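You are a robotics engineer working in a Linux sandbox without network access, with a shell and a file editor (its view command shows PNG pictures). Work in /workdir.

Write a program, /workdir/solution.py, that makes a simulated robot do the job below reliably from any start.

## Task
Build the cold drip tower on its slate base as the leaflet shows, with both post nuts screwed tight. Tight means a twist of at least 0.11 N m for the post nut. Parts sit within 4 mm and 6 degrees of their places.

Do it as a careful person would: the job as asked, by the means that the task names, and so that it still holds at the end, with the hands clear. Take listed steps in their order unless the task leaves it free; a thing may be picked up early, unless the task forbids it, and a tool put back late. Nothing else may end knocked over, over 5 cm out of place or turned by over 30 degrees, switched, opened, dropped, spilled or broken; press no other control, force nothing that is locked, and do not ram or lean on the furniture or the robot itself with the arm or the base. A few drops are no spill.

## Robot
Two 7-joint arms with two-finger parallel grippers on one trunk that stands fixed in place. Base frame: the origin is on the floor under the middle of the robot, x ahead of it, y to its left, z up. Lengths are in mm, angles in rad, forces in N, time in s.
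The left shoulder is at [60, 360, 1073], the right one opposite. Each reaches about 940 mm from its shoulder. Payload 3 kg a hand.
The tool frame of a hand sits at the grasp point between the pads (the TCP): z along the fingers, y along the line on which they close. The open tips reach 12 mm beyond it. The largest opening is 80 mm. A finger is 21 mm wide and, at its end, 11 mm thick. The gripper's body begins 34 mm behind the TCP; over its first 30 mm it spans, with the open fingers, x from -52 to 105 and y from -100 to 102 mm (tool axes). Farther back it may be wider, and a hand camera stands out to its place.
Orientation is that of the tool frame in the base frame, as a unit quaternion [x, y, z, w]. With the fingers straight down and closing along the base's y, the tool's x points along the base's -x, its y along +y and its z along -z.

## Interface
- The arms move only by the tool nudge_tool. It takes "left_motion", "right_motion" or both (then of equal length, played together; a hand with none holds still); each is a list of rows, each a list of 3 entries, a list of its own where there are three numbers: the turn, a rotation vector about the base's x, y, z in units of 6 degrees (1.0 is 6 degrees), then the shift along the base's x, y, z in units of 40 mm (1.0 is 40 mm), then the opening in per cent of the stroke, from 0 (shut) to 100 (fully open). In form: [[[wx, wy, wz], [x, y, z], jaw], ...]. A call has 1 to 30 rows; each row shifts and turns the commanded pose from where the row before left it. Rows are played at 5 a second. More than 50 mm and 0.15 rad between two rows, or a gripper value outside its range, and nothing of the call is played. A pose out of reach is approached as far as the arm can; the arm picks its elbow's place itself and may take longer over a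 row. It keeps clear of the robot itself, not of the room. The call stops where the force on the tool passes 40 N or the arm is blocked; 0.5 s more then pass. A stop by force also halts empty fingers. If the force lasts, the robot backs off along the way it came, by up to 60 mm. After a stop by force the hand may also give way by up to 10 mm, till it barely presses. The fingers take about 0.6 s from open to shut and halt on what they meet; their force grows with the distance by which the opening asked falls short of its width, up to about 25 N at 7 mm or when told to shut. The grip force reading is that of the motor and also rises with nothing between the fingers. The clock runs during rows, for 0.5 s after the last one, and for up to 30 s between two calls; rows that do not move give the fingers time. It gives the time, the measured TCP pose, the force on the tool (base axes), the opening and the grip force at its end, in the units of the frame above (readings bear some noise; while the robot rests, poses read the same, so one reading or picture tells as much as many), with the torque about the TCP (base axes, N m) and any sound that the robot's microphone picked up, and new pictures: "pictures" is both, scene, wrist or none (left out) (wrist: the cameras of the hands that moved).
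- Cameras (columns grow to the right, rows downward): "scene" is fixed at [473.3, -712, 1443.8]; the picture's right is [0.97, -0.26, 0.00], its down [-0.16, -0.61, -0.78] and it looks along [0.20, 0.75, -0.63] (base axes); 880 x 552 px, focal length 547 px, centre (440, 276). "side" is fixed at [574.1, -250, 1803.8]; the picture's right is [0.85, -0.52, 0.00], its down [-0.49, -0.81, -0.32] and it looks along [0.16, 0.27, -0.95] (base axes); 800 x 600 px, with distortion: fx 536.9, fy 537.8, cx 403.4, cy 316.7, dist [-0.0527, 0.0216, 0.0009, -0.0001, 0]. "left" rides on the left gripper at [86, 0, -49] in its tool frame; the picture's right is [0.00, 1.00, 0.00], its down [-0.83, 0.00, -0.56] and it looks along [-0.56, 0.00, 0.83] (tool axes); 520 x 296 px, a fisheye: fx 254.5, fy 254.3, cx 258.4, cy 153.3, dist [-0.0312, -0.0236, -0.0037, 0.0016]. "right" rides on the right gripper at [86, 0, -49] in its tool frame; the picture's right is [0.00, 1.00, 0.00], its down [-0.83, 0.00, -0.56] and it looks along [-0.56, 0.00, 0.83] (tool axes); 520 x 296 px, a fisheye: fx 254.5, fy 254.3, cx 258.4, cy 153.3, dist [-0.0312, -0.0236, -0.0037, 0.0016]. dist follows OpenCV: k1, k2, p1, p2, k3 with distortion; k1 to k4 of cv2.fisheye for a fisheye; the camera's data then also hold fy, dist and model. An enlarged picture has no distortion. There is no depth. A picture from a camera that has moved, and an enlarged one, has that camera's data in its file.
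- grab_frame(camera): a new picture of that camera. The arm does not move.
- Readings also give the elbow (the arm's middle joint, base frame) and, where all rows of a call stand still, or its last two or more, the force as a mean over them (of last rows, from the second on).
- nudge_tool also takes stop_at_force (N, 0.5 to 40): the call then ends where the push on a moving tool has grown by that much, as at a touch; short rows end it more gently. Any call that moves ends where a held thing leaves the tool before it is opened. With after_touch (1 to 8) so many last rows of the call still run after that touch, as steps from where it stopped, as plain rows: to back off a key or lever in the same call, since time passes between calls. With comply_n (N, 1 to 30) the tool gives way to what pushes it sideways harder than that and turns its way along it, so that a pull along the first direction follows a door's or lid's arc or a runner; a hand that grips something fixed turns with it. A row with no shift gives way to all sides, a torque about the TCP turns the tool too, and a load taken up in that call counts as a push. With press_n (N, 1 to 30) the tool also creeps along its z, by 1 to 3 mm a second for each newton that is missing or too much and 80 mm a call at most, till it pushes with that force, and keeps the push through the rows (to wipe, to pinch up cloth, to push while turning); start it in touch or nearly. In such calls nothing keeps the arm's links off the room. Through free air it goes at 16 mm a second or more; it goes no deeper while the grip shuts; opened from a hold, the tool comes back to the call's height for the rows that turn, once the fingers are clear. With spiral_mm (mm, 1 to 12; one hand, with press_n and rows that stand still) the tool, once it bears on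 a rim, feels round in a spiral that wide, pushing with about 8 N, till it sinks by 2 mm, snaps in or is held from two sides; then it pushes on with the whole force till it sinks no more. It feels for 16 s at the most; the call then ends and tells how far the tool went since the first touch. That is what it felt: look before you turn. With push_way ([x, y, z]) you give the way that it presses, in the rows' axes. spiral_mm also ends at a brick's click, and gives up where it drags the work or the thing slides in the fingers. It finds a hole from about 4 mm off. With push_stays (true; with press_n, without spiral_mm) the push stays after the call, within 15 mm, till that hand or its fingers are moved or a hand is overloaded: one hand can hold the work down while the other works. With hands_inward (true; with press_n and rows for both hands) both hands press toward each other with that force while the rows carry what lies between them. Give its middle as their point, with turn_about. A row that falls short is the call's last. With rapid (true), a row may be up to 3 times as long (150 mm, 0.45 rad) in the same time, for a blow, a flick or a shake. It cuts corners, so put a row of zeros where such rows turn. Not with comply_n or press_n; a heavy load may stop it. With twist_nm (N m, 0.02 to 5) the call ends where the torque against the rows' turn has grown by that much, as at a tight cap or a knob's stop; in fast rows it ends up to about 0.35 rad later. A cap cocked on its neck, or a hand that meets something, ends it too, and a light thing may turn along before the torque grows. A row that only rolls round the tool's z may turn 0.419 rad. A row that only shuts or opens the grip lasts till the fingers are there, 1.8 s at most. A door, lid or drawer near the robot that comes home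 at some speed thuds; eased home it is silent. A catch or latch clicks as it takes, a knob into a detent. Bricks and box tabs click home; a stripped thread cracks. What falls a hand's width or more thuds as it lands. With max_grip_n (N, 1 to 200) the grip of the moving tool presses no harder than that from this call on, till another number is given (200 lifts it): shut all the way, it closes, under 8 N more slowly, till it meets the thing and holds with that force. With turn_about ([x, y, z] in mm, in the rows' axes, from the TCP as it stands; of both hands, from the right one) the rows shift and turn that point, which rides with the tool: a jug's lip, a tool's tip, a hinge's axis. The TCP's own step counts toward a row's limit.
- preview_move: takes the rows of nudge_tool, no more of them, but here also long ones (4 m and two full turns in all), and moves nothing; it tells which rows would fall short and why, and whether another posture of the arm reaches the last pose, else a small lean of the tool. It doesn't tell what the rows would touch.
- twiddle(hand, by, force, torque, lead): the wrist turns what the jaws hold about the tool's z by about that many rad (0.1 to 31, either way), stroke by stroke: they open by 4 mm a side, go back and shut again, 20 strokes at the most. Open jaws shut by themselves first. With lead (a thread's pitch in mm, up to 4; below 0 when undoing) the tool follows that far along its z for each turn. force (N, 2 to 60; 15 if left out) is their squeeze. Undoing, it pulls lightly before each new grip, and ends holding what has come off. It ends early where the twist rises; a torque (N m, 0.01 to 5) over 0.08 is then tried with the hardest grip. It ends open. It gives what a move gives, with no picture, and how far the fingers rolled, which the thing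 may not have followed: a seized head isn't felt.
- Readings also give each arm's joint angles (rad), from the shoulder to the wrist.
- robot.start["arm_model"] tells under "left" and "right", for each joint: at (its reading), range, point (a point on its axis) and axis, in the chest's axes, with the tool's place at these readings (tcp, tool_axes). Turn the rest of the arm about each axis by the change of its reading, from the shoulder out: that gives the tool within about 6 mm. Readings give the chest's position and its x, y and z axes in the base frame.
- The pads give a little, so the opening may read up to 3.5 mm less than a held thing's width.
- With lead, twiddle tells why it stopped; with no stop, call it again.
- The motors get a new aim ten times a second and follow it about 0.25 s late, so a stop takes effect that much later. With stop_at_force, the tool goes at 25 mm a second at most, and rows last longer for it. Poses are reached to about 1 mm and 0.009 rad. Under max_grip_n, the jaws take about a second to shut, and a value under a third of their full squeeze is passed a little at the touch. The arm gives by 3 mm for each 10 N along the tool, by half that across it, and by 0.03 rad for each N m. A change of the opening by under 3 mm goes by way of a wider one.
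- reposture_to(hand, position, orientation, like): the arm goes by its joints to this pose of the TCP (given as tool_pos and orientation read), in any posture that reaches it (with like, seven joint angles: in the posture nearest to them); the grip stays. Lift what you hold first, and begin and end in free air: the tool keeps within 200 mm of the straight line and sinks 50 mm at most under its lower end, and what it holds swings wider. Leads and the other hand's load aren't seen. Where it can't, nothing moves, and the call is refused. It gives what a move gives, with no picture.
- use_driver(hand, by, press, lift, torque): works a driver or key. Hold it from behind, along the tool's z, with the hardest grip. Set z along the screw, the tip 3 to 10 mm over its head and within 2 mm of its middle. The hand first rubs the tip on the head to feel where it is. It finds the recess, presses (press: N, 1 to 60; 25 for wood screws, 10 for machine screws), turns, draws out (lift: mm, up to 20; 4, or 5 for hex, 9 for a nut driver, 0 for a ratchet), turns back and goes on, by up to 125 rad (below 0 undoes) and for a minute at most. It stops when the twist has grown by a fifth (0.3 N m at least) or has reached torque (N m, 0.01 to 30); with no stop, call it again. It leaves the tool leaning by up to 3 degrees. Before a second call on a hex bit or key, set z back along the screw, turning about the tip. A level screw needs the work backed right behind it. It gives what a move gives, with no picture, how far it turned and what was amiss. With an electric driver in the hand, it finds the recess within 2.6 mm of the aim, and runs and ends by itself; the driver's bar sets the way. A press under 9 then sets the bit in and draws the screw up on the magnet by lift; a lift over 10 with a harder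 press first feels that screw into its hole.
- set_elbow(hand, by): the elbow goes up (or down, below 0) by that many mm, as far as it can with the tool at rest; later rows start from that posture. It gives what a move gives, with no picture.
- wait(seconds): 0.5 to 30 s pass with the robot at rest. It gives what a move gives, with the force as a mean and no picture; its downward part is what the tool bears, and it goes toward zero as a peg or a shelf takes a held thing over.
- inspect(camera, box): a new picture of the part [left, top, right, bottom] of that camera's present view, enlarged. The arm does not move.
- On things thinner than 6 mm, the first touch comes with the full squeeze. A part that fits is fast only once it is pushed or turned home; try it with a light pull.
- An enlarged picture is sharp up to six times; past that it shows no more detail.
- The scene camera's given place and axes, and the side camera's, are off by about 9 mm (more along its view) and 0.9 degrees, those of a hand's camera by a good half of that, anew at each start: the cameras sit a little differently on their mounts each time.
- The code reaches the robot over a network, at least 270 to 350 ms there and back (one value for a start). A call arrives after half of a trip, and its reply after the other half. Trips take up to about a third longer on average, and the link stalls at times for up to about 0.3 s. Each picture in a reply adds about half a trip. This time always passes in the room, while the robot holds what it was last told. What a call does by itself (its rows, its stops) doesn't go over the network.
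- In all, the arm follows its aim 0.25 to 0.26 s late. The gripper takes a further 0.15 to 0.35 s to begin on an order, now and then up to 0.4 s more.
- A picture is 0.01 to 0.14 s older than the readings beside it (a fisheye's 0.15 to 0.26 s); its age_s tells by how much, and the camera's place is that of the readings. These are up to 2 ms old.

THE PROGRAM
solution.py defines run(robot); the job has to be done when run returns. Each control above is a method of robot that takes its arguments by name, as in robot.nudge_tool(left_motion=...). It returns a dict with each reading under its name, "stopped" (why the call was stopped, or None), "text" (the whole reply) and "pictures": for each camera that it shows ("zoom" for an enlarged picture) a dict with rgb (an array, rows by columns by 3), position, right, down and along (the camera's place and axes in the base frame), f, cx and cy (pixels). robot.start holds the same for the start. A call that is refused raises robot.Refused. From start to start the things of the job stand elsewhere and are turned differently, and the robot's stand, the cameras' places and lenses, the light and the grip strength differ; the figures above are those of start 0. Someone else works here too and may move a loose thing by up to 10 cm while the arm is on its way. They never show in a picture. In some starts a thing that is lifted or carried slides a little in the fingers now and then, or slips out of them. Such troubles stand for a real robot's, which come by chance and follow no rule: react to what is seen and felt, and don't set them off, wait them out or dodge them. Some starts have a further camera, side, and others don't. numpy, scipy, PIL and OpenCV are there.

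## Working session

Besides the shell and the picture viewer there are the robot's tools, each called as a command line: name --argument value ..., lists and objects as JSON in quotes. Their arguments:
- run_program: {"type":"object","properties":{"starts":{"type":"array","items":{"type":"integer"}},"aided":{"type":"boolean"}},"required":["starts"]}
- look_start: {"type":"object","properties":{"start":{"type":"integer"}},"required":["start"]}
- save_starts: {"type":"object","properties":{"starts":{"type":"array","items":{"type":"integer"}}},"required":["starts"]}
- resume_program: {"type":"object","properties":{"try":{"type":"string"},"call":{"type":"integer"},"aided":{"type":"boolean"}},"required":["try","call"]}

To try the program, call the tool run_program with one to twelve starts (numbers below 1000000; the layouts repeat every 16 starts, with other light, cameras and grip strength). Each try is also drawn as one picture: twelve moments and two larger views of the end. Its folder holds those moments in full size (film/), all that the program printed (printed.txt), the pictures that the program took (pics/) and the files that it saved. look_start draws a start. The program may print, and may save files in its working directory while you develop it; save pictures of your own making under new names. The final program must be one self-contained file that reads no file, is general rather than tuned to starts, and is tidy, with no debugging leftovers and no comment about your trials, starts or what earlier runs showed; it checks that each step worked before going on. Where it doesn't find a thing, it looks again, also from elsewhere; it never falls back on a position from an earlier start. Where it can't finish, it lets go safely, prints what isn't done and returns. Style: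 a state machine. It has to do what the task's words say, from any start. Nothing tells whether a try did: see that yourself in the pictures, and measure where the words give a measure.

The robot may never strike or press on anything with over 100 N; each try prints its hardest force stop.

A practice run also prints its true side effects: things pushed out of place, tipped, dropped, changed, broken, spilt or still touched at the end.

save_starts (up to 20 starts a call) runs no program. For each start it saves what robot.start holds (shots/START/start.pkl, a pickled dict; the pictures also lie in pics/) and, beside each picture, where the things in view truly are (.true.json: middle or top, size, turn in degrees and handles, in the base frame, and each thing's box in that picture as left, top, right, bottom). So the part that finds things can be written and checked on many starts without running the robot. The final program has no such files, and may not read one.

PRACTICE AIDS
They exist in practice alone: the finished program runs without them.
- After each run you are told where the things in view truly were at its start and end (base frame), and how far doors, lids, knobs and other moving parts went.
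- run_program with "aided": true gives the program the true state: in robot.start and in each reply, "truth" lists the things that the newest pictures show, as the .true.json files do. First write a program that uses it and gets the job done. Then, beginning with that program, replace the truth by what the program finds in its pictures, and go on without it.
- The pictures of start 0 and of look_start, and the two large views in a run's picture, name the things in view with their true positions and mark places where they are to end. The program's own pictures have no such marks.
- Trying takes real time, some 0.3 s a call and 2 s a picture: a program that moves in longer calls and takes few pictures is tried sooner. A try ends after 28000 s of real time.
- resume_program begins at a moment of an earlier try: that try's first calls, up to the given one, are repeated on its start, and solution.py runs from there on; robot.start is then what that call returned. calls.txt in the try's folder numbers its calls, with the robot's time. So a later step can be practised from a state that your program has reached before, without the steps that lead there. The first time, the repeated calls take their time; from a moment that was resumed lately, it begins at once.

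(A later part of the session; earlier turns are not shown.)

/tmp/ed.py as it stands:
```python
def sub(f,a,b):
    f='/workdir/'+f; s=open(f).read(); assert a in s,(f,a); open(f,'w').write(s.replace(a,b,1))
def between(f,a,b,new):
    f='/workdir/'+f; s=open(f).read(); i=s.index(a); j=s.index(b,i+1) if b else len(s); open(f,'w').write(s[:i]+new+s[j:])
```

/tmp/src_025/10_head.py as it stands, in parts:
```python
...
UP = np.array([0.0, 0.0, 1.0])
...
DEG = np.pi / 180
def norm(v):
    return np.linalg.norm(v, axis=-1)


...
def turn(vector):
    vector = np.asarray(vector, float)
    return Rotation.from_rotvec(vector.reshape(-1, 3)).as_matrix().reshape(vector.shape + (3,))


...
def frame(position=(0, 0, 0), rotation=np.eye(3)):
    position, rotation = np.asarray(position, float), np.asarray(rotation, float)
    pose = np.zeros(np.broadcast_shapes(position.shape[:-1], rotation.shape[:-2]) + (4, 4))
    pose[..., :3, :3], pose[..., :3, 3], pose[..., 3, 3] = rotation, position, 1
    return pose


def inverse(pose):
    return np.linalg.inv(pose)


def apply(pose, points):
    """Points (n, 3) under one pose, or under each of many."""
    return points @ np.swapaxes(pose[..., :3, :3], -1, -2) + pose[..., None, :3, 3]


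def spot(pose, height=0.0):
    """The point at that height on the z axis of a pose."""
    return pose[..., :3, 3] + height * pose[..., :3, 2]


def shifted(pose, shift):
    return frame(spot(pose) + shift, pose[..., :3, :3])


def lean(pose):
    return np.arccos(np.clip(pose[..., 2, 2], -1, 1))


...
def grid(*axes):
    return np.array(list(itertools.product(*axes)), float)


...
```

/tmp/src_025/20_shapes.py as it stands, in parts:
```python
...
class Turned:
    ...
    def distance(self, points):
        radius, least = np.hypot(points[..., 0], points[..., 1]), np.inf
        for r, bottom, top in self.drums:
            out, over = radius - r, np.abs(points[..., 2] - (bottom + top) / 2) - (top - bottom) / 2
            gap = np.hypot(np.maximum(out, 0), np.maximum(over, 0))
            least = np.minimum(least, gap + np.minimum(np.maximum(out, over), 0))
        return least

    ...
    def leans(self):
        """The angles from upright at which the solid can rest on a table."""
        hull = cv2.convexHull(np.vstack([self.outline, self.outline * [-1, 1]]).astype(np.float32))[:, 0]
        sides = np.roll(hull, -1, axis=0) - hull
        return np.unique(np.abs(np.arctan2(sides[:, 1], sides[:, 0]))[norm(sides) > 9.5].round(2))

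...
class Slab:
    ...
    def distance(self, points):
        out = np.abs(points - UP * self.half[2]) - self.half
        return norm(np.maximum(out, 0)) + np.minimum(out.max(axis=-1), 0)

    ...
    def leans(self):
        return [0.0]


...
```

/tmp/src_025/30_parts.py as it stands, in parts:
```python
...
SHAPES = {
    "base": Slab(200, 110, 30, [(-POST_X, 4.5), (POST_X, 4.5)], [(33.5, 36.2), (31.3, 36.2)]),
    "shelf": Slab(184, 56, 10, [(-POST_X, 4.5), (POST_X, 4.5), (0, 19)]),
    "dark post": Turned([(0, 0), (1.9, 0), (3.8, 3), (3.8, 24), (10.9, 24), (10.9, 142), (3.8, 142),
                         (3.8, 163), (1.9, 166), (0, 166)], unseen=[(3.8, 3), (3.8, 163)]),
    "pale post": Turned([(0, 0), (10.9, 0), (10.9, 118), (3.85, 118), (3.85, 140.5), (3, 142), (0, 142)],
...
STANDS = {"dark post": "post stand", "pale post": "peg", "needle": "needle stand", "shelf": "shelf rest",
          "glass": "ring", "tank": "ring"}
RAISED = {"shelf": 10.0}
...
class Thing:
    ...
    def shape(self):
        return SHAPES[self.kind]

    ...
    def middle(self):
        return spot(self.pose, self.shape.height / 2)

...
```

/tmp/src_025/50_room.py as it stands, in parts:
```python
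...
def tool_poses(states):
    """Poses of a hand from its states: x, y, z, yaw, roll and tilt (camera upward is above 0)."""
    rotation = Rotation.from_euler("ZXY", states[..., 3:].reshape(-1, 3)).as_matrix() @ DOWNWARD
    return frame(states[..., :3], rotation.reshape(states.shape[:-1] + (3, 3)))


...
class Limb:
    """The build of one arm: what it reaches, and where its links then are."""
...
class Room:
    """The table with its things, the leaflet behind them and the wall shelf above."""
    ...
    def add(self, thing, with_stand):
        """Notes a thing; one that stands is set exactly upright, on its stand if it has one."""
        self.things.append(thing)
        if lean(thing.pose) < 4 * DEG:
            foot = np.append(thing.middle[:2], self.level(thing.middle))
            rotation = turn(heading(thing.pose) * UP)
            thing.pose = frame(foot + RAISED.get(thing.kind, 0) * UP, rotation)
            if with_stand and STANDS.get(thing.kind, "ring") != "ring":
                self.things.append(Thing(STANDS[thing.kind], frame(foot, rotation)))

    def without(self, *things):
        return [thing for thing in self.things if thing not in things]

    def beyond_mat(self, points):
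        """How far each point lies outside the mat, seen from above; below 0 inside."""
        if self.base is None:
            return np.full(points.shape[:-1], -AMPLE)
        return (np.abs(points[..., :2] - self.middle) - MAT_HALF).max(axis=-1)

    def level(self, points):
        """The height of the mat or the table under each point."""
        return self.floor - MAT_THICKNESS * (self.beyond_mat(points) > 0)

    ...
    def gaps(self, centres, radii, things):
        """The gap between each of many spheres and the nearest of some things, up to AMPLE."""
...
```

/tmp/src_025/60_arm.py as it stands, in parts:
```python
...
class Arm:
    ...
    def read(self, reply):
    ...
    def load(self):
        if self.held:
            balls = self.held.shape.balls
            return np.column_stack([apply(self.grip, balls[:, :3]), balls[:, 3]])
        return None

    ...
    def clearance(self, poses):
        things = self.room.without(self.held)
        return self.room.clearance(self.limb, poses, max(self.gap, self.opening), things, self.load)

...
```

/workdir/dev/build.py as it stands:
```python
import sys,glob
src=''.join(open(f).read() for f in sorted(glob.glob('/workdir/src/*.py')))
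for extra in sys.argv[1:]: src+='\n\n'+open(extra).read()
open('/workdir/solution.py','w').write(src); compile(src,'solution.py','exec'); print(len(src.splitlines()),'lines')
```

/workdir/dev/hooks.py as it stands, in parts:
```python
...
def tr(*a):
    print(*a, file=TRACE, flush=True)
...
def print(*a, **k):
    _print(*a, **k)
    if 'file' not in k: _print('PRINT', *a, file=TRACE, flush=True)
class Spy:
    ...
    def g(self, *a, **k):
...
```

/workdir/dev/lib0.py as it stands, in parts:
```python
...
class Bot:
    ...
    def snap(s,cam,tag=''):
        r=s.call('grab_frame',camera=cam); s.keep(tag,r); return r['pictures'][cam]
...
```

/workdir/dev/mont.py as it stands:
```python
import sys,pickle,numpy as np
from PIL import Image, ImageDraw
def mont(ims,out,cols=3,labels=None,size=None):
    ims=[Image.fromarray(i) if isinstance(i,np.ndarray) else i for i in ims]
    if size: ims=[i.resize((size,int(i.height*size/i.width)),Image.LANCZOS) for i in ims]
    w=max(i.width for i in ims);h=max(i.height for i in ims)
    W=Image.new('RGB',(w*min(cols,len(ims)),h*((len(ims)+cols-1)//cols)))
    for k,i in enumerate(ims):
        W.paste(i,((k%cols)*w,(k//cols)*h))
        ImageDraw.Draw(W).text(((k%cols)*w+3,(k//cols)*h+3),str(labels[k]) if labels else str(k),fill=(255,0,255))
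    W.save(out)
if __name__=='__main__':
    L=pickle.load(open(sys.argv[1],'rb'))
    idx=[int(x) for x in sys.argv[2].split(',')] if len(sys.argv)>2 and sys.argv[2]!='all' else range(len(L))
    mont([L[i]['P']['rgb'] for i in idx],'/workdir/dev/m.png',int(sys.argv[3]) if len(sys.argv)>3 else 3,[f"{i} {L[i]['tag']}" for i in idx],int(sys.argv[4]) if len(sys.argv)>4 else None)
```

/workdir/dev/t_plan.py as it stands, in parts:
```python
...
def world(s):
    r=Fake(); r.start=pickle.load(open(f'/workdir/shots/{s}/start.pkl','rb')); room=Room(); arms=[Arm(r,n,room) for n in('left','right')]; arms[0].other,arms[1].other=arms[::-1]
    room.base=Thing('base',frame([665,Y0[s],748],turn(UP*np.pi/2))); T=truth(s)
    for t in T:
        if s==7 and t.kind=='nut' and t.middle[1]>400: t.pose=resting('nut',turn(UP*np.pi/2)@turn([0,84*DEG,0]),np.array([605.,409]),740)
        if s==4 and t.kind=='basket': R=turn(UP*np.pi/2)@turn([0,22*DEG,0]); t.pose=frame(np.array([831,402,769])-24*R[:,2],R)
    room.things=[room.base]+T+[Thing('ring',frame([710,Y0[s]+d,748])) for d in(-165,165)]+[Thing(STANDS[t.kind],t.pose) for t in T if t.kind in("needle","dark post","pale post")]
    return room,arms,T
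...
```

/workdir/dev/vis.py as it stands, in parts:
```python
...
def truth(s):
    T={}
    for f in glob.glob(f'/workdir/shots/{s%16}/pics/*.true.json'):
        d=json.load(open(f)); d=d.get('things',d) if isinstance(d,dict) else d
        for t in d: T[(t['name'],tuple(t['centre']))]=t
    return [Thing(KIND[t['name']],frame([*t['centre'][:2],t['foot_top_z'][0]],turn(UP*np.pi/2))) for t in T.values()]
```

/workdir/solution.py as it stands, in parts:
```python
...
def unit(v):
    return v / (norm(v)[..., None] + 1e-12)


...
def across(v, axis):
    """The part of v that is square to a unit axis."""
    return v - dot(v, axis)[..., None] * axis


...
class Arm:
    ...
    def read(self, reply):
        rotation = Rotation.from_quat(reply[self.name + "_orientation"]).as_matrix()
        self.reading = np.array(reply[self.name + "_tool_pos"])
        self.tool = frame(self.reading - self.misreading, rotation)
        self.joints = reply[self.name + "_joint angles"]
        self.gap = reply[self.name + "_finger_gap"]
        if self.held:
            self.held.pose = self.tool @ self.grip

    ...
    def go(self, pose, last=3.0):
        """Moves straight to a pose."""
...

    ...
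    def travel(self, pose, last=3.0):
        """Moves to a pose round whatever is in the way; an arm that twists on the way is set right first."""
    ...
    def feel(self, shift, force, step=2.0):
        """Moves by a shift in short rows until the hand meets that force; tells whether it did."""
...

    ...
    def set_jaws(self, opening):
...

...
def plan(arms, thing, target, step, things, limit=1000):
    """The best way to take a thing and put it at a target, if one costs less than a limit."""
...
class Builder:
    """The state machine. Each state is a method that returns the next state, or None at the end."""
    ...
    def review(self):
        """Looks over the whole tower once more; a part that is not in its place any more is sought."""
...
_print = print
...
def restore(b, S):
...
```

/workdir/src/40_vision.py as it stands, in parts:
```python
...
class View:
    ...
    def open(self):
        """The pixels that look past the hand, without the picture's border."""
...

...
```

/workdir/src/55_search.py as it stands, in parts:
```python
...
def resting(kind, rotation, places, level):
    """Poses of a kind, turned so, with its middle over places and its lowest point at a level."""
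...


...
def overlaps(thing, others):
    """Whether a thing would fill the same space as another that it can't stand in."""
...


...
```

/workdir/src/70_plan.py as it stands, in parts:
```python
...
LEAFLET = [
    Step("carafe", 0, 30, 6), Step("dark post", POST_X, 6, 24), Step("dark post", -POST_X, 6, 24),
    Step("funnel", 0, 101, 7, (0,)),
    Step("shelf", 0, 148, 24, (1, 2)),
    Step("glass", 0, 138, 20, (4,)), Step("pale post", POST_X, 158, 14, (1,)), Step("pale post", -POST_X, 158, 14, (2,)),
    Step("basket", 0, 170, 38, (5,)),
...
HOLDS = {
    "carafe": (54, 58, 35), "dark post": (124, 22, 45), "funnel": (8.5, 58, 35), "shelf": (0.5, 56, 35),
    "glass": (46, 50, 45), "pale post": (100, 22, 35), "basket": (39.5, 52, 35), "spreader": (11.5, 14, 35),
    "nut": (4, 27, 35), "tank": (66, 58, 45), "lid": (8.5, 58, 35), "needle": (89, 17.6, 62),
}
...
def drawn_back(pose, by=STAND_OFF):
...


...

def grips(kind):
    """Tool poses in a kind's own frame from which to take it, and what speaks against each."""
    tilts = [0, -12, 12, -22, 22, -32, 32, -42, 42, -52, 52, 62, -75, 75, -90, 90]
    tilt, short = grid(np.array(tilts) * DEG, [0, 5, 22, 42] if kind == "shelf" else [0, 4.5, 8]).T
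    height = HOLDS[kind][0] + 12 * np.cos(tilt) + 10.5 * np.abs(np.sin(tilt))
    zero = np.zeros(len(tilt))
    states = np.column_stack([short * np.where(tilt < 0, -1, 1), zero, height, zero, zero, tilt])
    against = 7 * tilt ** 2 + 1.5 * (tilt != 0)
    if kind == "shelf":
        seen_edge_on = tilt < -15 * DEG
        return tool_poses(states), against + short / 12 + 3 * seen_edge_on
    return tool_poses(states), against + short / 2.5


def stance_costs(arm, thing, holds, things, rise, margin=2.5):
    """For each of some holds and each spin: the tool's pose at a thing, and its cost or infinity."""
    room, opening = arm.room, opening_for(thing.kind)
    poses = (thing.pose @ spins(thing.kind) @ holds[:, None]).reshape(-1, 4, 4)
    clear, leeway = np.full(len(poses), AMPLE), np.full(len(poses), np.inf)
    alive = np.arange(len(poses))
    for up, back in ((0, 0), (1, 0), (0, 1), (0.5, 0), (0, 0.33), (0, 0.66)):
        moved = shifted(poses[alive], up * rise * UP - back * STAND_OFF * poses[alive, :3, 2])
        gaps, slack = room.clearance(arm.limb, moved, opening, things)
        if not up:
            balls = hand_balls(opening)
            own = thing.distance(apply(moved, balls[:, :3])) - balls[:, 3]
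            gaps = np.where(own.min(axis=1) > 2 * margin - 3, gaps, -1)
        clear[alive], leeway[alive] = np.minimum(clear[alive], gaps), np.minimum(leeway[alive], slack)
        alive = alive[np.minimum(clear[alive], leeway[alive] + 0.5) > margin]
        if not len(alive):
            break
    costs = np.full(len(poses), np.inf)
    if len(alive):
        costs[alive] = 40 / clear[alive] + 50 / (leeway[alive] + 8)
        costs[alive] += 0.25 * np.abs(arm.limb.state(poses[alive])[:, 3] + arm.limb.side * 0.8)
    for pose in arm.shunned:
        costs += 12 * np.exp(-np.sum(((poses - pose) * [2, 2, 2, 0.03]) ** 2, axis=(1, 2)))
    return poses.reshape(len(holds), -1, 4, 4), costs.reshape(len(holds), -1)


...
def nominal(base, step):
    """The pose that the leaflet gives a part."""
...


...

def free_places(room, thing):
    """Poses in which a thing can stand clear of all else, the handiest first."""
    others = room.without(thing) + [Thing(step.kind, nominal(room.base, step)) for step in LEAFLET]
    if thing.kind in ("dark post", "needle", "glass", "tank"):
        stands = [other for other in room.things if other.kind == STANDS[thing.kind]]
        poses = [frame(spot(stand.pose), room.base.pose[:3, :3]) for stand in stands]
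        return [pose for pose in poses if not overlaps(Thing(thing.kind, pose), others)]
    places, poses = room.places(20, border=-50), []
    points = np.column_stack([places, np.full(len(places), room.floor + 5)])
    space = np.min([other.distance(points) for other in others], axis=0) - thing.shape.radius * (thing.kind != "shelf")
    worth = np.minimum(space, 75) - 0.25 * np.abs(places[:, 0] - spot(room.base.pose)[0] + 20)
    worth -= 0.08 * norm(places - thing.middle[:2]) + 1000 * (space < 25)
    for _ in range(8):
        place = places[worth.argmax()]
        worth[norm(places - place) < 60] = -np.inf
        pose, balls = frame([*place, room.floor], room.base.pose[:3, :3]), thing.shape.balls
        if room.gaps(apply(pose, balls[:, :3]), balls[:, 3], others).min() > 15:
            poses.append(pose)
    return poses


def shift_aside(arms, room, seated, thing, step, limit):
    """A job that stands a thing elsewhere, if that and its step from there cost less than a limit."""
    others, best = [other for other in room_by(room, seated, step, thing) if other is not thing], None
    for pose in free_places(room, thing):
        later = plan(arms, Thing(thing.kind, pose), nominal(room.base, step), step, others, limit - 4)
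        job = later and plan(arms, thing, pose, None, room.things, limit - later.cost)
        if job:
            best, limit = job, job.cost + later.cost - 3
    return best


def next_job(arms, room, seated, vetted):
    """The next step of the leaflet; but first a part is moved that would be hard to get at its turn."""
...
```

```bash
cd /workdir; cat dev/t_plan.py | head -14; cat > dev/t_lie.py <<'E'
"""usage: t_lie.py layouts kinds n: a part lies near its origin at its turn; is there a way?"""
exec(open('/workdir/dev/t_plan.py').read().split("if __name__")[0])
def describe(j):
    t=j.thing; g=inverse(t.pose)@j.pick
    return ('' if j.step else '*')+f"{j.arm.name[0].upper()}{j.cost:.0f}t{np.degrees(np.arctan2(g[2,0],-g[2,2])):.0f}"
rng=np.random.default_rng(1); res={}
for s in map(int,sys.argv[1].split(',')):
    for index,step in enumerate(LEAFLET):
        if step.kind.split()[0] not in sys.argv[2].split(',') or index in (2,7,12): continue
        for rep in range(int(sys.argv[3])):
            room,arms,loose=world(s); seated={}
            for t in loose:
                if t.kind=='shelf': room.things.append(Thing('shelf rest',shifted(t.pose,-10*UP)))
            for a in arms: a.aim=a.tool=a.rest
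            for st in LEAFLET[:index]:
                t=next(t for t in loose if t.kind==st.kind and t not in seated.values()); t.pose=nominal(room.base,st); seated[st]=t
            t=next(t for t in loose if t.kind==step.kind and t not in seated.values()); o=t.middle[:2].copy()
            for _ in range(50):
                ang=rng.uniform(0,2*np.pi); le=[a for a in t.shape.leans() if a>0.1] or [0]; le=rng.choice(le)
                R=turn(ang*UP)@turn([0,le,0]); pl=o+np.array([np.cos(ang),np.sin(ang)])*(t.shape.height/2+rng.uniform(15,40))+(60 if t.kind=='shelf' else 0)
                t.pose=resting(t.kind,R,pl,room.level(pl)); b=t.shape.balls
                if room.gaps(apply(t.pose,b[:,:3]),b[:,3],room.without(t)).min()>0 and room.beyond_mat(pl)<10: break
            t0=time.time(); out=[]; vetted=list(room.things); where=t.middle.round()
            for k in range(4):
                j=next_job(arms,room,seated,vetted)
                if not j: out.append('STUCK'); break
                out.append(describe(j)); j.thing.pose=j.target
                if j.step: break
            print(s,step.kind,where[:2],'lean',round(np.degrees(le)),'dir',round(np.degrees(ang)),*out,'%.0fs'%(time.time()-t0),flush=True)
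E
(python3 dev/t_lie.py 0,3,6 dark,pale,needle,glass,tank,carafe 1 > /tmp/a.txt 2>&1 & python3 dev/t_lie.py 1,4,8 funnel,basket,spreader,nut,lid,shelf 1 > /tmp/b.txt 2>&1; wait); cat /tmp/a.txt /tmp/b.txt
```

```text
exec(open('/workdir/dev/vis.py').read())
class Fake: pass
def world(s):
    r=Fake(); r.start=pickle.load(open(f'/workdir/shots/{s}/start.pkl','rb')); room=Room(); arms=[Arm(r,n,room) for n in('left','right')]; arms[0].other,arms[1].other=arms[::-1]
    room.base=Thing('base',frame([665,Y0[s],748],turn(UP*np.pi/2))); T=truth(s)
    for t in T:
        if s==7 and t.kind=='nut' and t.middle[1]>400: t.pose=resting('nut',turn(UP*np.pi/2)@turn([0,84*DEG,0]),np.array([605.,409]),740)
        if s==4 and t.kind=='basket': R=turn(UP*np.pi/2)@turn([0,22*DEG,0]); t.pose=frame(np.array([831,402,769])-24*R[:,2],R)
    room.things=[room.base]+T+[Thing('ring',frame([710,Y0[s]+d,748])) for d in(-165,165)]+[Thing(STANDS[t.kind],t.pose) for t in T if t.kind in("needle","dark post","pale post")]
    return room,arms,T
if __name__=='__main__':
  for s in map(int,sys.argv[1:]):
    room,arms,loose=world(s); out=[]; t0=time.time()
    for st in LEAFLET:
0 carafe [531. 191.] lean 180 dir 184 STUCK 2s
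0 dark post [925. 301.] lean 109 dir 342 STUCK 1s
0 glass [527. 375.] lean 55 dir 152 L7t22 0s
0 pale post [662. 308.] lean 107 dir 198 L22t-75 2s
0 tank [ 712. -223.] lean 180 dir 271 STUCK 1s
0 needle [ 623. -302.] lean 90 dir 284 R19t-42 1s
3 carafe [574. 205.] lean 180 dir 163 STUCK 2s
3 dark post [946. 320.] lean 71 dir 353 STUCK 1s
3 glass [750. 238.] lean 90 dir 58 L30t90 1s
3 pale post [644. 325.] lean 90 dir 186 L26t90 2s
3 tank [ 850. -365.] lean 180 dir 231 STUCK 1s
3 needle [ 599. -144.] lean 180 dir 94 STUCK 1s
6 carafe [558. 228.] lean 180 dir 246 STUCK 2s
6 dark post [858. 138.] lean 109 dir 289 STUCK 1s
6 glass [787. 249.] lean 55 dir 101 L6t0 0s
6 pale post [656. 282.] lean 90 dir 152 L15t-52 0s
6 tank [ 772. -167.] lean 40 dir 76 R43t90 1s
6 needle [ 670. -304.] lean 180 dir 23 STUCK 1s
1 funnel [570. 361.] lean 180 dir 184 STUCK 3s
1 shelf [847. 262.] lean 0 dir 155 STUCK 1s
1 basket [884. 359.] lean 180 dir 123 STUCK 2s
1 spreader [ 718. -266.] lean 148 dir 359 STUCK 5s
1 shelf [884.  17.] lean 0 dir 92 STUCK 0s
1 nut [714. 328.] lean 180 dir 93 STUCK 3s
1 lid [ 565. -184.] lean 180 dir 46 STUCK 3s
4 funnel [534. 321.] lean 90 dir 152 L21t52 2s
4 shelf [879. 222.] lean 0 dir 102 R11t-12 0s
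4 basket [889. 392.] lean 180 dir 350 STUCK 2s
4 spreader [ 682. -315.] lean 180 dir 273 STUCK 5s
4 shelf [891. -82.] lean 0 dir 283 STUCK 0s
4 nut [733. 231.] lean 180 dir 347 STUCK 2s
4 lid [ 550. -144.] lean 180 dir 106 STUCK 3s
8 funnel [728.  77.] lean 180 dir 264 STUCK 3s
8 shelf [886.  24.] lean 0 dir 274 R6t0 0s
8 basket [621. 206.] lean 90 dir 161 L19t62 3s
8 spreader [ 831. -385.] lean 148 dir 46 STUCK 7s
8 shelf [ 890. -231.] lean 0 dir 282 STUCK 1s
8 nut [912. 149.] lean 180 dir 27 R8t-22 1s
8 lid [ 679. -427.] lean 180 dir 279 STUCK 3s
```

```bash
cd /workdir; cat > /tmp/e3.py <<'E'
exec(open('/tmp/ed.py').read())
P='src/70_plan.py'
between(P,"def grips(kind):","def stance_costs",'''def grips(kind):
    """Tool poses in a kind's own frame from which to take it, and what speaks against each."""
    tilts = np.array([0, -12, 12, -22, 22, -32, 32, -42, 42, -52, 52, 62, -75, 75, -90, 90]) * DEG
    choices = grid(tilts, [0, 5, 22, 42] if kind == "shelf" else [0, 4.5, 8], [0, 40, 80] if "post" in kind else [0])
    tilt, short, lower = choices[(choices[:, 2] == 0) | (np.abs(choices[:, 0]) > 40 * DEG)].T
    height = HOLDS[kind][0] - lower + 12 * np.cos(tilt) + 10.5 * np.abs(np.sin(tilt))
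    zero = np.zeros(len(tilt))
    holds = tool_poses(np.column_stack([short * np.where(tilt < 0, -1, 1), zero, height, zero, zero, tilt]))
    against = 7 * tilt ** 2 + 1.5 * (tilt != 0) + lower / 10
    if kind == "shelf":
        seen_edge_on = tilt < -15 * DEG
        return holds, against + short / 12 + 3 * seen_edge_on
    return holds, against + short / 2.5


''')
between(P,"def free_places(room, thing):","def shift_aside",'''def free_places(room, thing):
    """Poses in which a thing can rest clear of all else: upright, or, if it lies, lying some other way."""
    others = room.without(thing) + [Thing(step.kind, nominal(room.base, step)) for step in LEAFLET]
    upright, poses = room.base.pose[:3, :3], []
    rotations = [upright]
    if thing.kind in ("dark post", "needle", "glass", "tank"):
        poses = [frame(spot(stand.pose), upright) for stand in room.things if stand.kind == STANDS[thing.kind]]
        poses, rotations = [pose for pose in poses if not overlaps(Thing(thing.kind, pose), others)], []
    lying = list(turn(np.outer(np.arange(0, 360, 60) * DEG, UP)) @ thing.pose[:3, :3])
    places, balls = room.places(20, border=-50), thing.shape.balls
    points = np.column_stack([places, np.full(len(places), room.floor + 5)])
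    space = np.min([other.distance(points) for other in others], axis=0) - thing.shape.radius * (thing.kind != "shelf")
    worth = np.minimum(space, 75) - 0.25 * np.abs(places[:, 0] - spot(room.base.pose)[0] + 20)
    worth -= 0.08 * norm(places - thing.middle[:2]) + 1000 * (space < 25)
    for k in range(8):
        place = places[worth.argmax()]
        worth[norm(places - place) < 60] = -np.inf
        for rotation in rotations + lying * (k < 3 and bool(lean(thing.pose) > 30 * DEG)):
            pose = resting(thing.kind, rotation, place, room.floor)
            if room.gaps(apply(pose, balls[:, :3]), balls[:, 3], others).min() > 15:
                poses.append(pose)
    return poses


''')
R='src/50_room.py'
sub(R,'''            thing.pose = frame(foot + RAISED.get(thing.kind, 0) * UP, rotation)
''','''            raised = RAISED.get(thing.kind, 0)
            thing.pose = frame(foot + raised * (spot(thing.pose)[2] - foot[2] > raised / 2) * UP, rotation)
''')
E
python3 /tmp/e3.py; sed -i 's/le=\[a for a in t.shape.leans() if a>0.1\] or \[0\]/le=[a for a in t.shape.leans() if 0.8<a<2.4] or [0]/' dev/t_lie.py; (python3 dev/t_lie.py 0,3,6,9 dark,pale,needle,glass,tank,carafe 1 > /tmp/a.txt 2>&1 & python3 dev/t_lie.py 1,4,8,10 dark,tank,glass,needle,basket 1 > /tmp/b.txt 2>&1; wait); cat /tmp/a.txt /tmp/b.txt; python3 -c "
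exec(open('dev/vis.py').read())
print({k:np.degrees(s.leans()).round().tolist() for k,s in SHAPES.items()})"
```

```text
0 carafe [636. 256.] lean 90 dir 52 *L23t-75 R9t-32 9s
0 dark post [731. 395.] lean 90 dir 147 L28t75 4s
0 glass [562. 397.] lean 55 dir 109 L4t0 0s
0 pale post [670. 261.] lean 107 dir 224 L21t-52 6s
0 tank [ 749. -216.] lean 90 dir 302 R13t-52 0s
0 needle [ 535. -236.] lean 90 dir 184 L24t-52 5s
3 carafe [575. 198.] lean 90 dir 170 R9t-32 0s
3 dark post [939. 340.] lean 109 dir 3 STUCK 9s
3 glass [724. 239.] lean 90 dir 77 STUCK 7s
3 pale post [637. 347.] lean 107 dir 174 L29t75 7s
3 tank [ 831. -272.] lean 90 dir 152 R12t-42 0s
3 needle [ 693. -217.] lean 86 dir 9 R33t-75 6s
6 carafe [617. 215.] lean 90 dir 298 R30t75 6s
6 dark post [935. 281.] lean 71 dir 23 *L40t90 L4t-0 6s
6 glass [780. 133.] lean 55 dir 249 L11t-42 0s
6 pale post [671. 291.] lean 107 dir 143 L21t-52 4s
6 tank [ 741. -320.] lean 90 dir 261 R11t-42 0s
6 needle [ 525. -294.] lean 86 dir 155 R23t-52 4s
9 carafe [522. 260.] lean 90 dir 228 L10t-32 0s
9 dark post [929. 282.] lean 90 dir 359 STUCK 7s
9 glass [681. 194.] lean 90 dir 113 L29t90 5s
9 pale post [761. 180.] lean 107 dir 279 L27t-75 9s
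9 tank [ 714. -280.] lean 90 dir 273 R10t-32 0s
9 needle [ 673. -320.] lean 90 dir 330 R29t75 5s
1 dark post [729. 435.] lean 71 dir 152 L7t-22 0s
1 glass [547. -23.] lean 90 dir 271 L14t-52 1s
1 basket [919. 277.] lean 90 dir 284 STUCK 10s
1 tank [ 698. -178.] lean 90 dir 261 R10t-32 0s
1 needle [590. -92.] lean 90 dir 100 STUCK 10s
4 dark post [911. 286.] lean 109 dir 330 STUCK 5s
4 glass [585. 163.] lean 90 dir 190 R10t-32 0s
4 basket [793. 355.] lean 83 dir 231 *L10t-32 L5t0 7s
4 tank [ 519. -330.] lean 90 dir 213 R13t-52 0s
4 needle [ 647. -298.] lean 90 dir 302 R19t-42 4s
8 dark post [875.  78.] lean 71 dir 295 R4t0 1s
8 glass [735.  90.] lean 90 dir 69 L30t90 7s
8 basket [691. 245.] lean 83 dir 69 L15t-42 0s
8 tank [ 846. -399.] lean 90 dir 170 R20t62 4s
8 needle [ 687. -377.] lean 86 dir 3 R29t62 5s
10 dark post [738. 331.] lean 90 dir 152 L13t-52 1s
10 glass [619. 185.] lean 90 dir 88 L11t-42 0s
10 basket [862. 187.] lean 90 dir 297 STUCK 9s
10 tank [ 761. -261.] lean 90 dir 312 R18t62 3s
10 needle [ 634. -355.] lean 86 dir 292 R17t-42 3s
{'base': [0.0], 'shelf': [0.0], 'dark post': [71.0, 90.0, 109.0], 'pale post': [0.0, 90.0, 107.0], 'carafe': [0.0, 90.0, 180.0], 'funnel': [0.0, 90.0, 180.0], 'glass': [0.0, 40.0, 55.0, 90.0, 180.0], 'basket': [0.0, 83.0, 90.0, 180.0], 'spreader': [0.0, 36.0, 148.0, 180.0], 'nut': [0.0, 90.0, 180.0], 'tank': [0.0, 40.0, 42.0, 90.0, 180.0], 'lid': [0.0, 90.0, 180.0], 'needle': [86.0, 90.0, 180.0], 'shelf rest': [0.0], 'ring': [0.0, 90.0, 180.0], 'post stand': [0.0, 90.0, 180.0], 'peg': [90.0], 'needle stand': [0.0, 90.0, 180.0], 'needle in its stand': [0.0, 90.0, 92.0, 180.0], 'turning hand': [0.0, 24.0, 77.0, 90.0, 180.0]}
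```

```bash
cd /workdir; cat > dev/t_met.py <<'E'
exec(open('/workdir/dev/vis.py').read())
S=pickle.load(open('/workdir/runs/025_start34/snap.pkl','rb')); N=sorted(S); s0=S[N[0]]; s=S[423]
room=Room(); room.things=[Thing(k,p) for k,p in s0['things']]; room.base=room.things[0]
pick=s['job'][4]; limb=Limb(np.array([60.,-360,1073]))
nut=min(room.things,key=lambda t:norm(t.middle-spot(pick)))
print(room.clearance(limb,np.array([drawn_back(pick,b) for b in (0,20,40,60)]),47,room.without(nut)))
print(s['arms'][1][1][:3,3], pick)
pickle.dump(dict(things=[(k,p.tolist()) for k,p in s0['things']],pick=pick.tolist()),open('/tmp/exp34.pkl','wb'))
sig={}
for l in range(16):
    T=truth(l); sig[l]=[[int(c) for c in t.middle[:2]] for t in T]
print(len(sig[0])); pickle.dump(sig,open('/tmp/sig.pkl','wb'))
E
python3 dev/t_met.py; grep -n "^approach nut #423" -B1 -A3 runs/025_start34/trace.txt | cut -c1-100; grep -n "#42[4-9]" runs/025_start34/trace.txt | cut -c1-250
```

```text
(array([17.24, 17.72, 24.56, 31.95]), array([26.46, 33.11, 40.41, 48.31]))
[ 575. -520. 1090.] [[   0.27   -0.96   -0.06  534.37]
 [  -0.94   -0.28    0.2  -222.06]
 [  -0.21    0.     -0.98  765.9 ]
 [   0.      0.      0.      1.  ]]
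16
447-choose nut #423 t=1427.0 cpu=319
448:approach nut #423 t=1427.0 cpu=320 right cost=9 step=12 from=[ 534.4 -222.1  757.8] tilt=-12
449-    v119 nut share=0.81 credit=0.76 d=[ 0.1  0.5 -0.1] at=[ 534.5 -221.5  747.9] lean=[0. 0.]
450-    #429 nudge_tool {'stop_at_force': 6} p=[534.6, -229.9, 796.1] F=[0.3, 0.5, -0.6] M=[-0.03, -
451-PRINT approach: the hand met something over the nut
450:    #429 nudge_tool {'stop_at_force': 6} p=[534.6, -229.9, 796.1] F=[0.3, 0.5, -0.6] M=[-0.03, -0.02, 0.03] gap=46.7 stopped in row 7 (right hand): FORCE
452:recover nut #429 t=1454.8 cpu=320
```

```bash
cd /workdir; python3 - <<'E'
import pickle
sig=pickle.load(open('/tmp/sig.pkl','rb')); ex=pickle.load(open('/tmp/exp34.pkl','rb'))
open('dev/_data.py','w').write(f"SIG = {sig!r}\nEXP34 = {ex!r}\n")
E
cat > dev/inject.py <<'E'
CAP = 2250
# kind: (rise, sideways shift, tilt deg, which pick of that kind)
TOPPLE, PLAIN = (45, 14, 10, 0), (70, 0, 0, 0)
DROPS = {9: {'needle': TOPPLE}, 10: {'tank': (45, 22, 20, 0)}, 13: {'needle': PLAIN}, 15: {}, 4: {'lid': (80, 5, 20, 0)},
         1: {'dark post': TOPPLE, 'basket': (45, 0, 42, 0)}, 3: {'pale post': TOPPLE, 'spreader': (70, 0, 25, 0)},
         5: {'glass': (45, 20, 20, 0), 'nut': (80, 0, 40, 0)}, 6: {'shelf': (70, 0, 8, 0), 'carafe': (80, 0, 5, 0)},
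         0: {'funnel': (80, 0, 20, 0), 'dark post': PLAIN, 'tank': PLAIN}, 8: {'shelf': (70, 6, 0, 1), 'pale post': (45, 14, 10, 1)}}
def layout(robot):
    T = robot.start['truth']; T = T.get('things', T) if isinstance(T, dict) else T
    P = np.array([t['centre'][:2] for t in T])
    return min(SIG, key=lambda l: norm(P[:, None] - np.array(SIG[l])).min(axis=1).sum())
_carry = Builder.carry
def carry(self):
    job, arm = self.job, self.job.arm; kind = job.thing.kind; plan = DROPS.get(TAG['layout'], {})
    if kind in plan and job.step and plan[kind][3] <= sum(s.kind == kind for s in self.seated):
        rise, off, tilt, _ = plan.pop(kind); way = unit(across(np.array([600, self.room.middle[1] * .5 + job.thing.middle[1] * .5, 0]) - job.thing.middle, UP))
        R = turn(np.cross(UP, way) * tilt * DEG); mid = job.thing.middle
        pose = frame(mid + rise * UP + off * way + R @ (spot(arm.aim) - mid), R @ arm.aim[:3, :3])
        if arm.clearance(pose[None])[1][0] < 2: pose = shifted(arm.aim, rise * UP + off * way)
        tr('PRINT INJECT drop', kind); arm.go(pose); held, arm.held = arm.held, None
        arm.set_jaws(arm.gap + 14); arm.held = held; arm.set_jaws(0)
    return _carry(self)
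Builder.carry = carry
def probe34(spy):
    b = Builder(spy); b.room.things = [Thing(k, np.array(p)) for k, p in EXP34['things']]; b.room.base = b.room.things[0]; TAG['tag'] = 'probe'
    for a in b.arms: a.go(a.rest, last=8.0)
    arm = b.arms[1]; pick = np.array(EXP34['pick']); arm.opening = 47
    for yaw in (0, 4, -4, 8, -8, 0):
        p = frame(spot(pick), turn(yaw * DEG * UP) @ pick[:3, :3])
        arm.travel(drawn_back(p)); arm.go(drawn_back(p, 50)); met = arm.feel(spot(drawn_back(p, 6)) - spot(arm.aim), 6, step=4)
        for cam in ('scene', 'side'):
            try: spy.grab_frame(camera=cam)
            except spy.Refused: pass
        tr('PROBE', yaw, met, spot(arm.tool), [(t['centre'], t['tilt']) for t in TAG['truth'] if 'needle' in t['name']])
        arm.go(drawn_back(p))
_run = run
def run(robot):
    TAG['layout'] = layout(robot) if 'truth' in robot.start else None; tr('LAYOUT', TAG['layout'])
    if TAG['layout'] == 2: return probe34(Spy(robot))
    _run(robot)
E
python3 dev/build.py dev/hooks.py dev/_data.py dev/inject.py; python3 -m pyflakes solution.py 2>&1 | head; python3 dev/t_plan2.py 4 9 13 15 10; rm -rf runs/01[0-9]*/pics runs/02[0-4]*/pics; df -h /workdir | tail -1
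```

```text
2081 lines
python3.13: No module named pyflakes
4 carL3 darL4 darR4 funL7 sheL10t-12 glaL5 palL3 palR3 basL7 sprR11t-12 sheR14t22s22 nutL6 nutR6 tanR5 lidL7 neeR13t-22 28s
9 carL4 darL4 darR4 funL9 sheR11s22 glaL5 palL3 palR3 basR6 sprR11t-12 sheL14t-12s42 nutL7 nutR10t22 tanR7t-32 lidR8t-12 neeR13t-22 24s
13 *nutL8t12 carL3 darL4 darR4 funL6 sheR8 glaL8t-22 palL3 palR3 basR5 sprR11t12 sheL16t-32s5 nutL6 nutL15t-32 tanR4 lidR9 neeR13t-22 25s
15 carL3 darL4 darR4 funR5 sheR8 glaL5 palL3 palR3 basL11t-12 sprR15t-22 sheL14t-12s42 nutL8t22 nutR8t-22 tanR6t-12 lidR9 neeR13t-22 20s
10 *nutL8t12 carL4 darL4 darR4 funL7 sheR11s22 glaL5 palL3 palR3 basL8t-12 sprR13t-12 sheL14t-12s42 nutL6 nutR15t42 tanR7t-32 lidR8 neeR13t-22 26s
/dev/vda        252G  3.0G   79G   4% /
```

```bash
cd /workdir; cat > dev/t_smoke.py <<'E'
"""smoke test of the states with a stand-in robot that goes where it is told and shows a logged picture"""
import os,pickle,sys; os.makedirs('/tmp/smoke',exist_ok=True); os.chdir('/tmp/smoke')
exec(open('/workdir/solution.py').read())
S=pickle.load(open('/workdir/runs/025_start27/snap.pkl','rb')); L=pickle.load(open('/workdir/runs/025_start27/log.pkl','rb'))
class Fake:
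    Refused=KeyError
    def __init__(s): s.start=pickle.load(open('/workdir/shots/11/start.pkl','rb')); s.pose={}; s.gap={}
    def reply(s):
        r=dict(s.start,stopped=None,text='')
        for h,p in s.pose.items(): r[h+'_tool_pos']=list(p[:3,3]); r[h+'_orientation']=Rotation.from_matrix(p[:3,:3]).as_quat(); r[h+'_finger_gap']=s.gap[h]
        return r
    def nudge_tool(s,**k):
        for h in s.pose:
            for w,d,j in k.get(h+'_motion',[]):
                s.pose[h]=frame(spot(s.pose[h])+40*np.array(d),turn(np.array(w)*6*DEG)@s.pose[h][:3,:3]); s.gap[h]=max(j*.8,s.width)
        return s.reply()
    def grab_frame(s,**k): return s.reply()
    def inspect(s,camera,box):
        l=s.view; c=s.pose[camera]@s.eye[camera]
        return dict(s.reply(),pictures=dict(zoom=dict(rgb=cv2.imdecode(np.frombuffer(l['png'],np.uint8),1),f=l['f'],cx=l['c'][0],cy=l['c'][1],position=c[:3,3],right=c[:3,0],down=c[:3,1],along=c[:3,2])))
AIDED=False; TAG['layout']=int(sys.argv[1]) if sys.argv[1:] else None
for n,s in S.items():
    kind=s['things'][s['job'][0]][0]
    if s['state']!='insert' or kind not in('dark post','shelf','nut','lid'): continue
    r=Fake(); b=Builder(Spy(r)); TAG['tag']='x'
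    for a,d in zip(b.arms,s['arms']): a.tool=d[1]; r.pose[a.name]=d[1]; r.gap[a.name]=a.gap=r.width=HOLDS[kind][1]
    restore(b,s); r.eye={a.name:a.eye for a in b.arms}
    for a in b.arms: a.lag=a.lag*0; a.misreading=a.misreading*0
    r.view=min((l for l in L if l['tag']=='align '+kind),key=lambda l:norm(spot(l['tool'])-spot(b.job.arm.aim)))
    out=[]; st=b.carry if sys.argv[1:] else b.align
    try:
        for _ in range(5): st=st(); out.append(st.__name__)
        b.review()
    except Trouble as t: out.append(str(t))
    _print(kind,out)
E
python3 dev/t_smoke.py; python3 dev/t_smoke.py 0 | head -3
```

```text
dark post ['enter', 'insert', 'release', 'verify', 'note', 'the left arm was held up: it fell short']
dark post ['enter', 'insert', 'release', 'verify', 'note', 'the right arm was held up: it fell short']
shelf ['enter', 'insert', 'release', 'verify', 'the shelf is not seen in its place']
shelf ['enter', 'insert', 'release', 'verify', 'the shelf is not seen in its place']
nut ['enter', 'insert', 'release', 'verify', 'the nut is not seen in its place']
nut ['enter', 'insert', 'release', 'verify', 'the nut is not seen in its place']
lid ['enter', 'insert', 'release', 'verify', 'the lid is not seen in its place']
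dark post ['align', 'enter', 'insert', 'release', 'verify']
dark post ['align', 'enter', 'insert', 'release', 'verify']
shelf ['align', 'enter', 'insert', 'release', 'verify']
```

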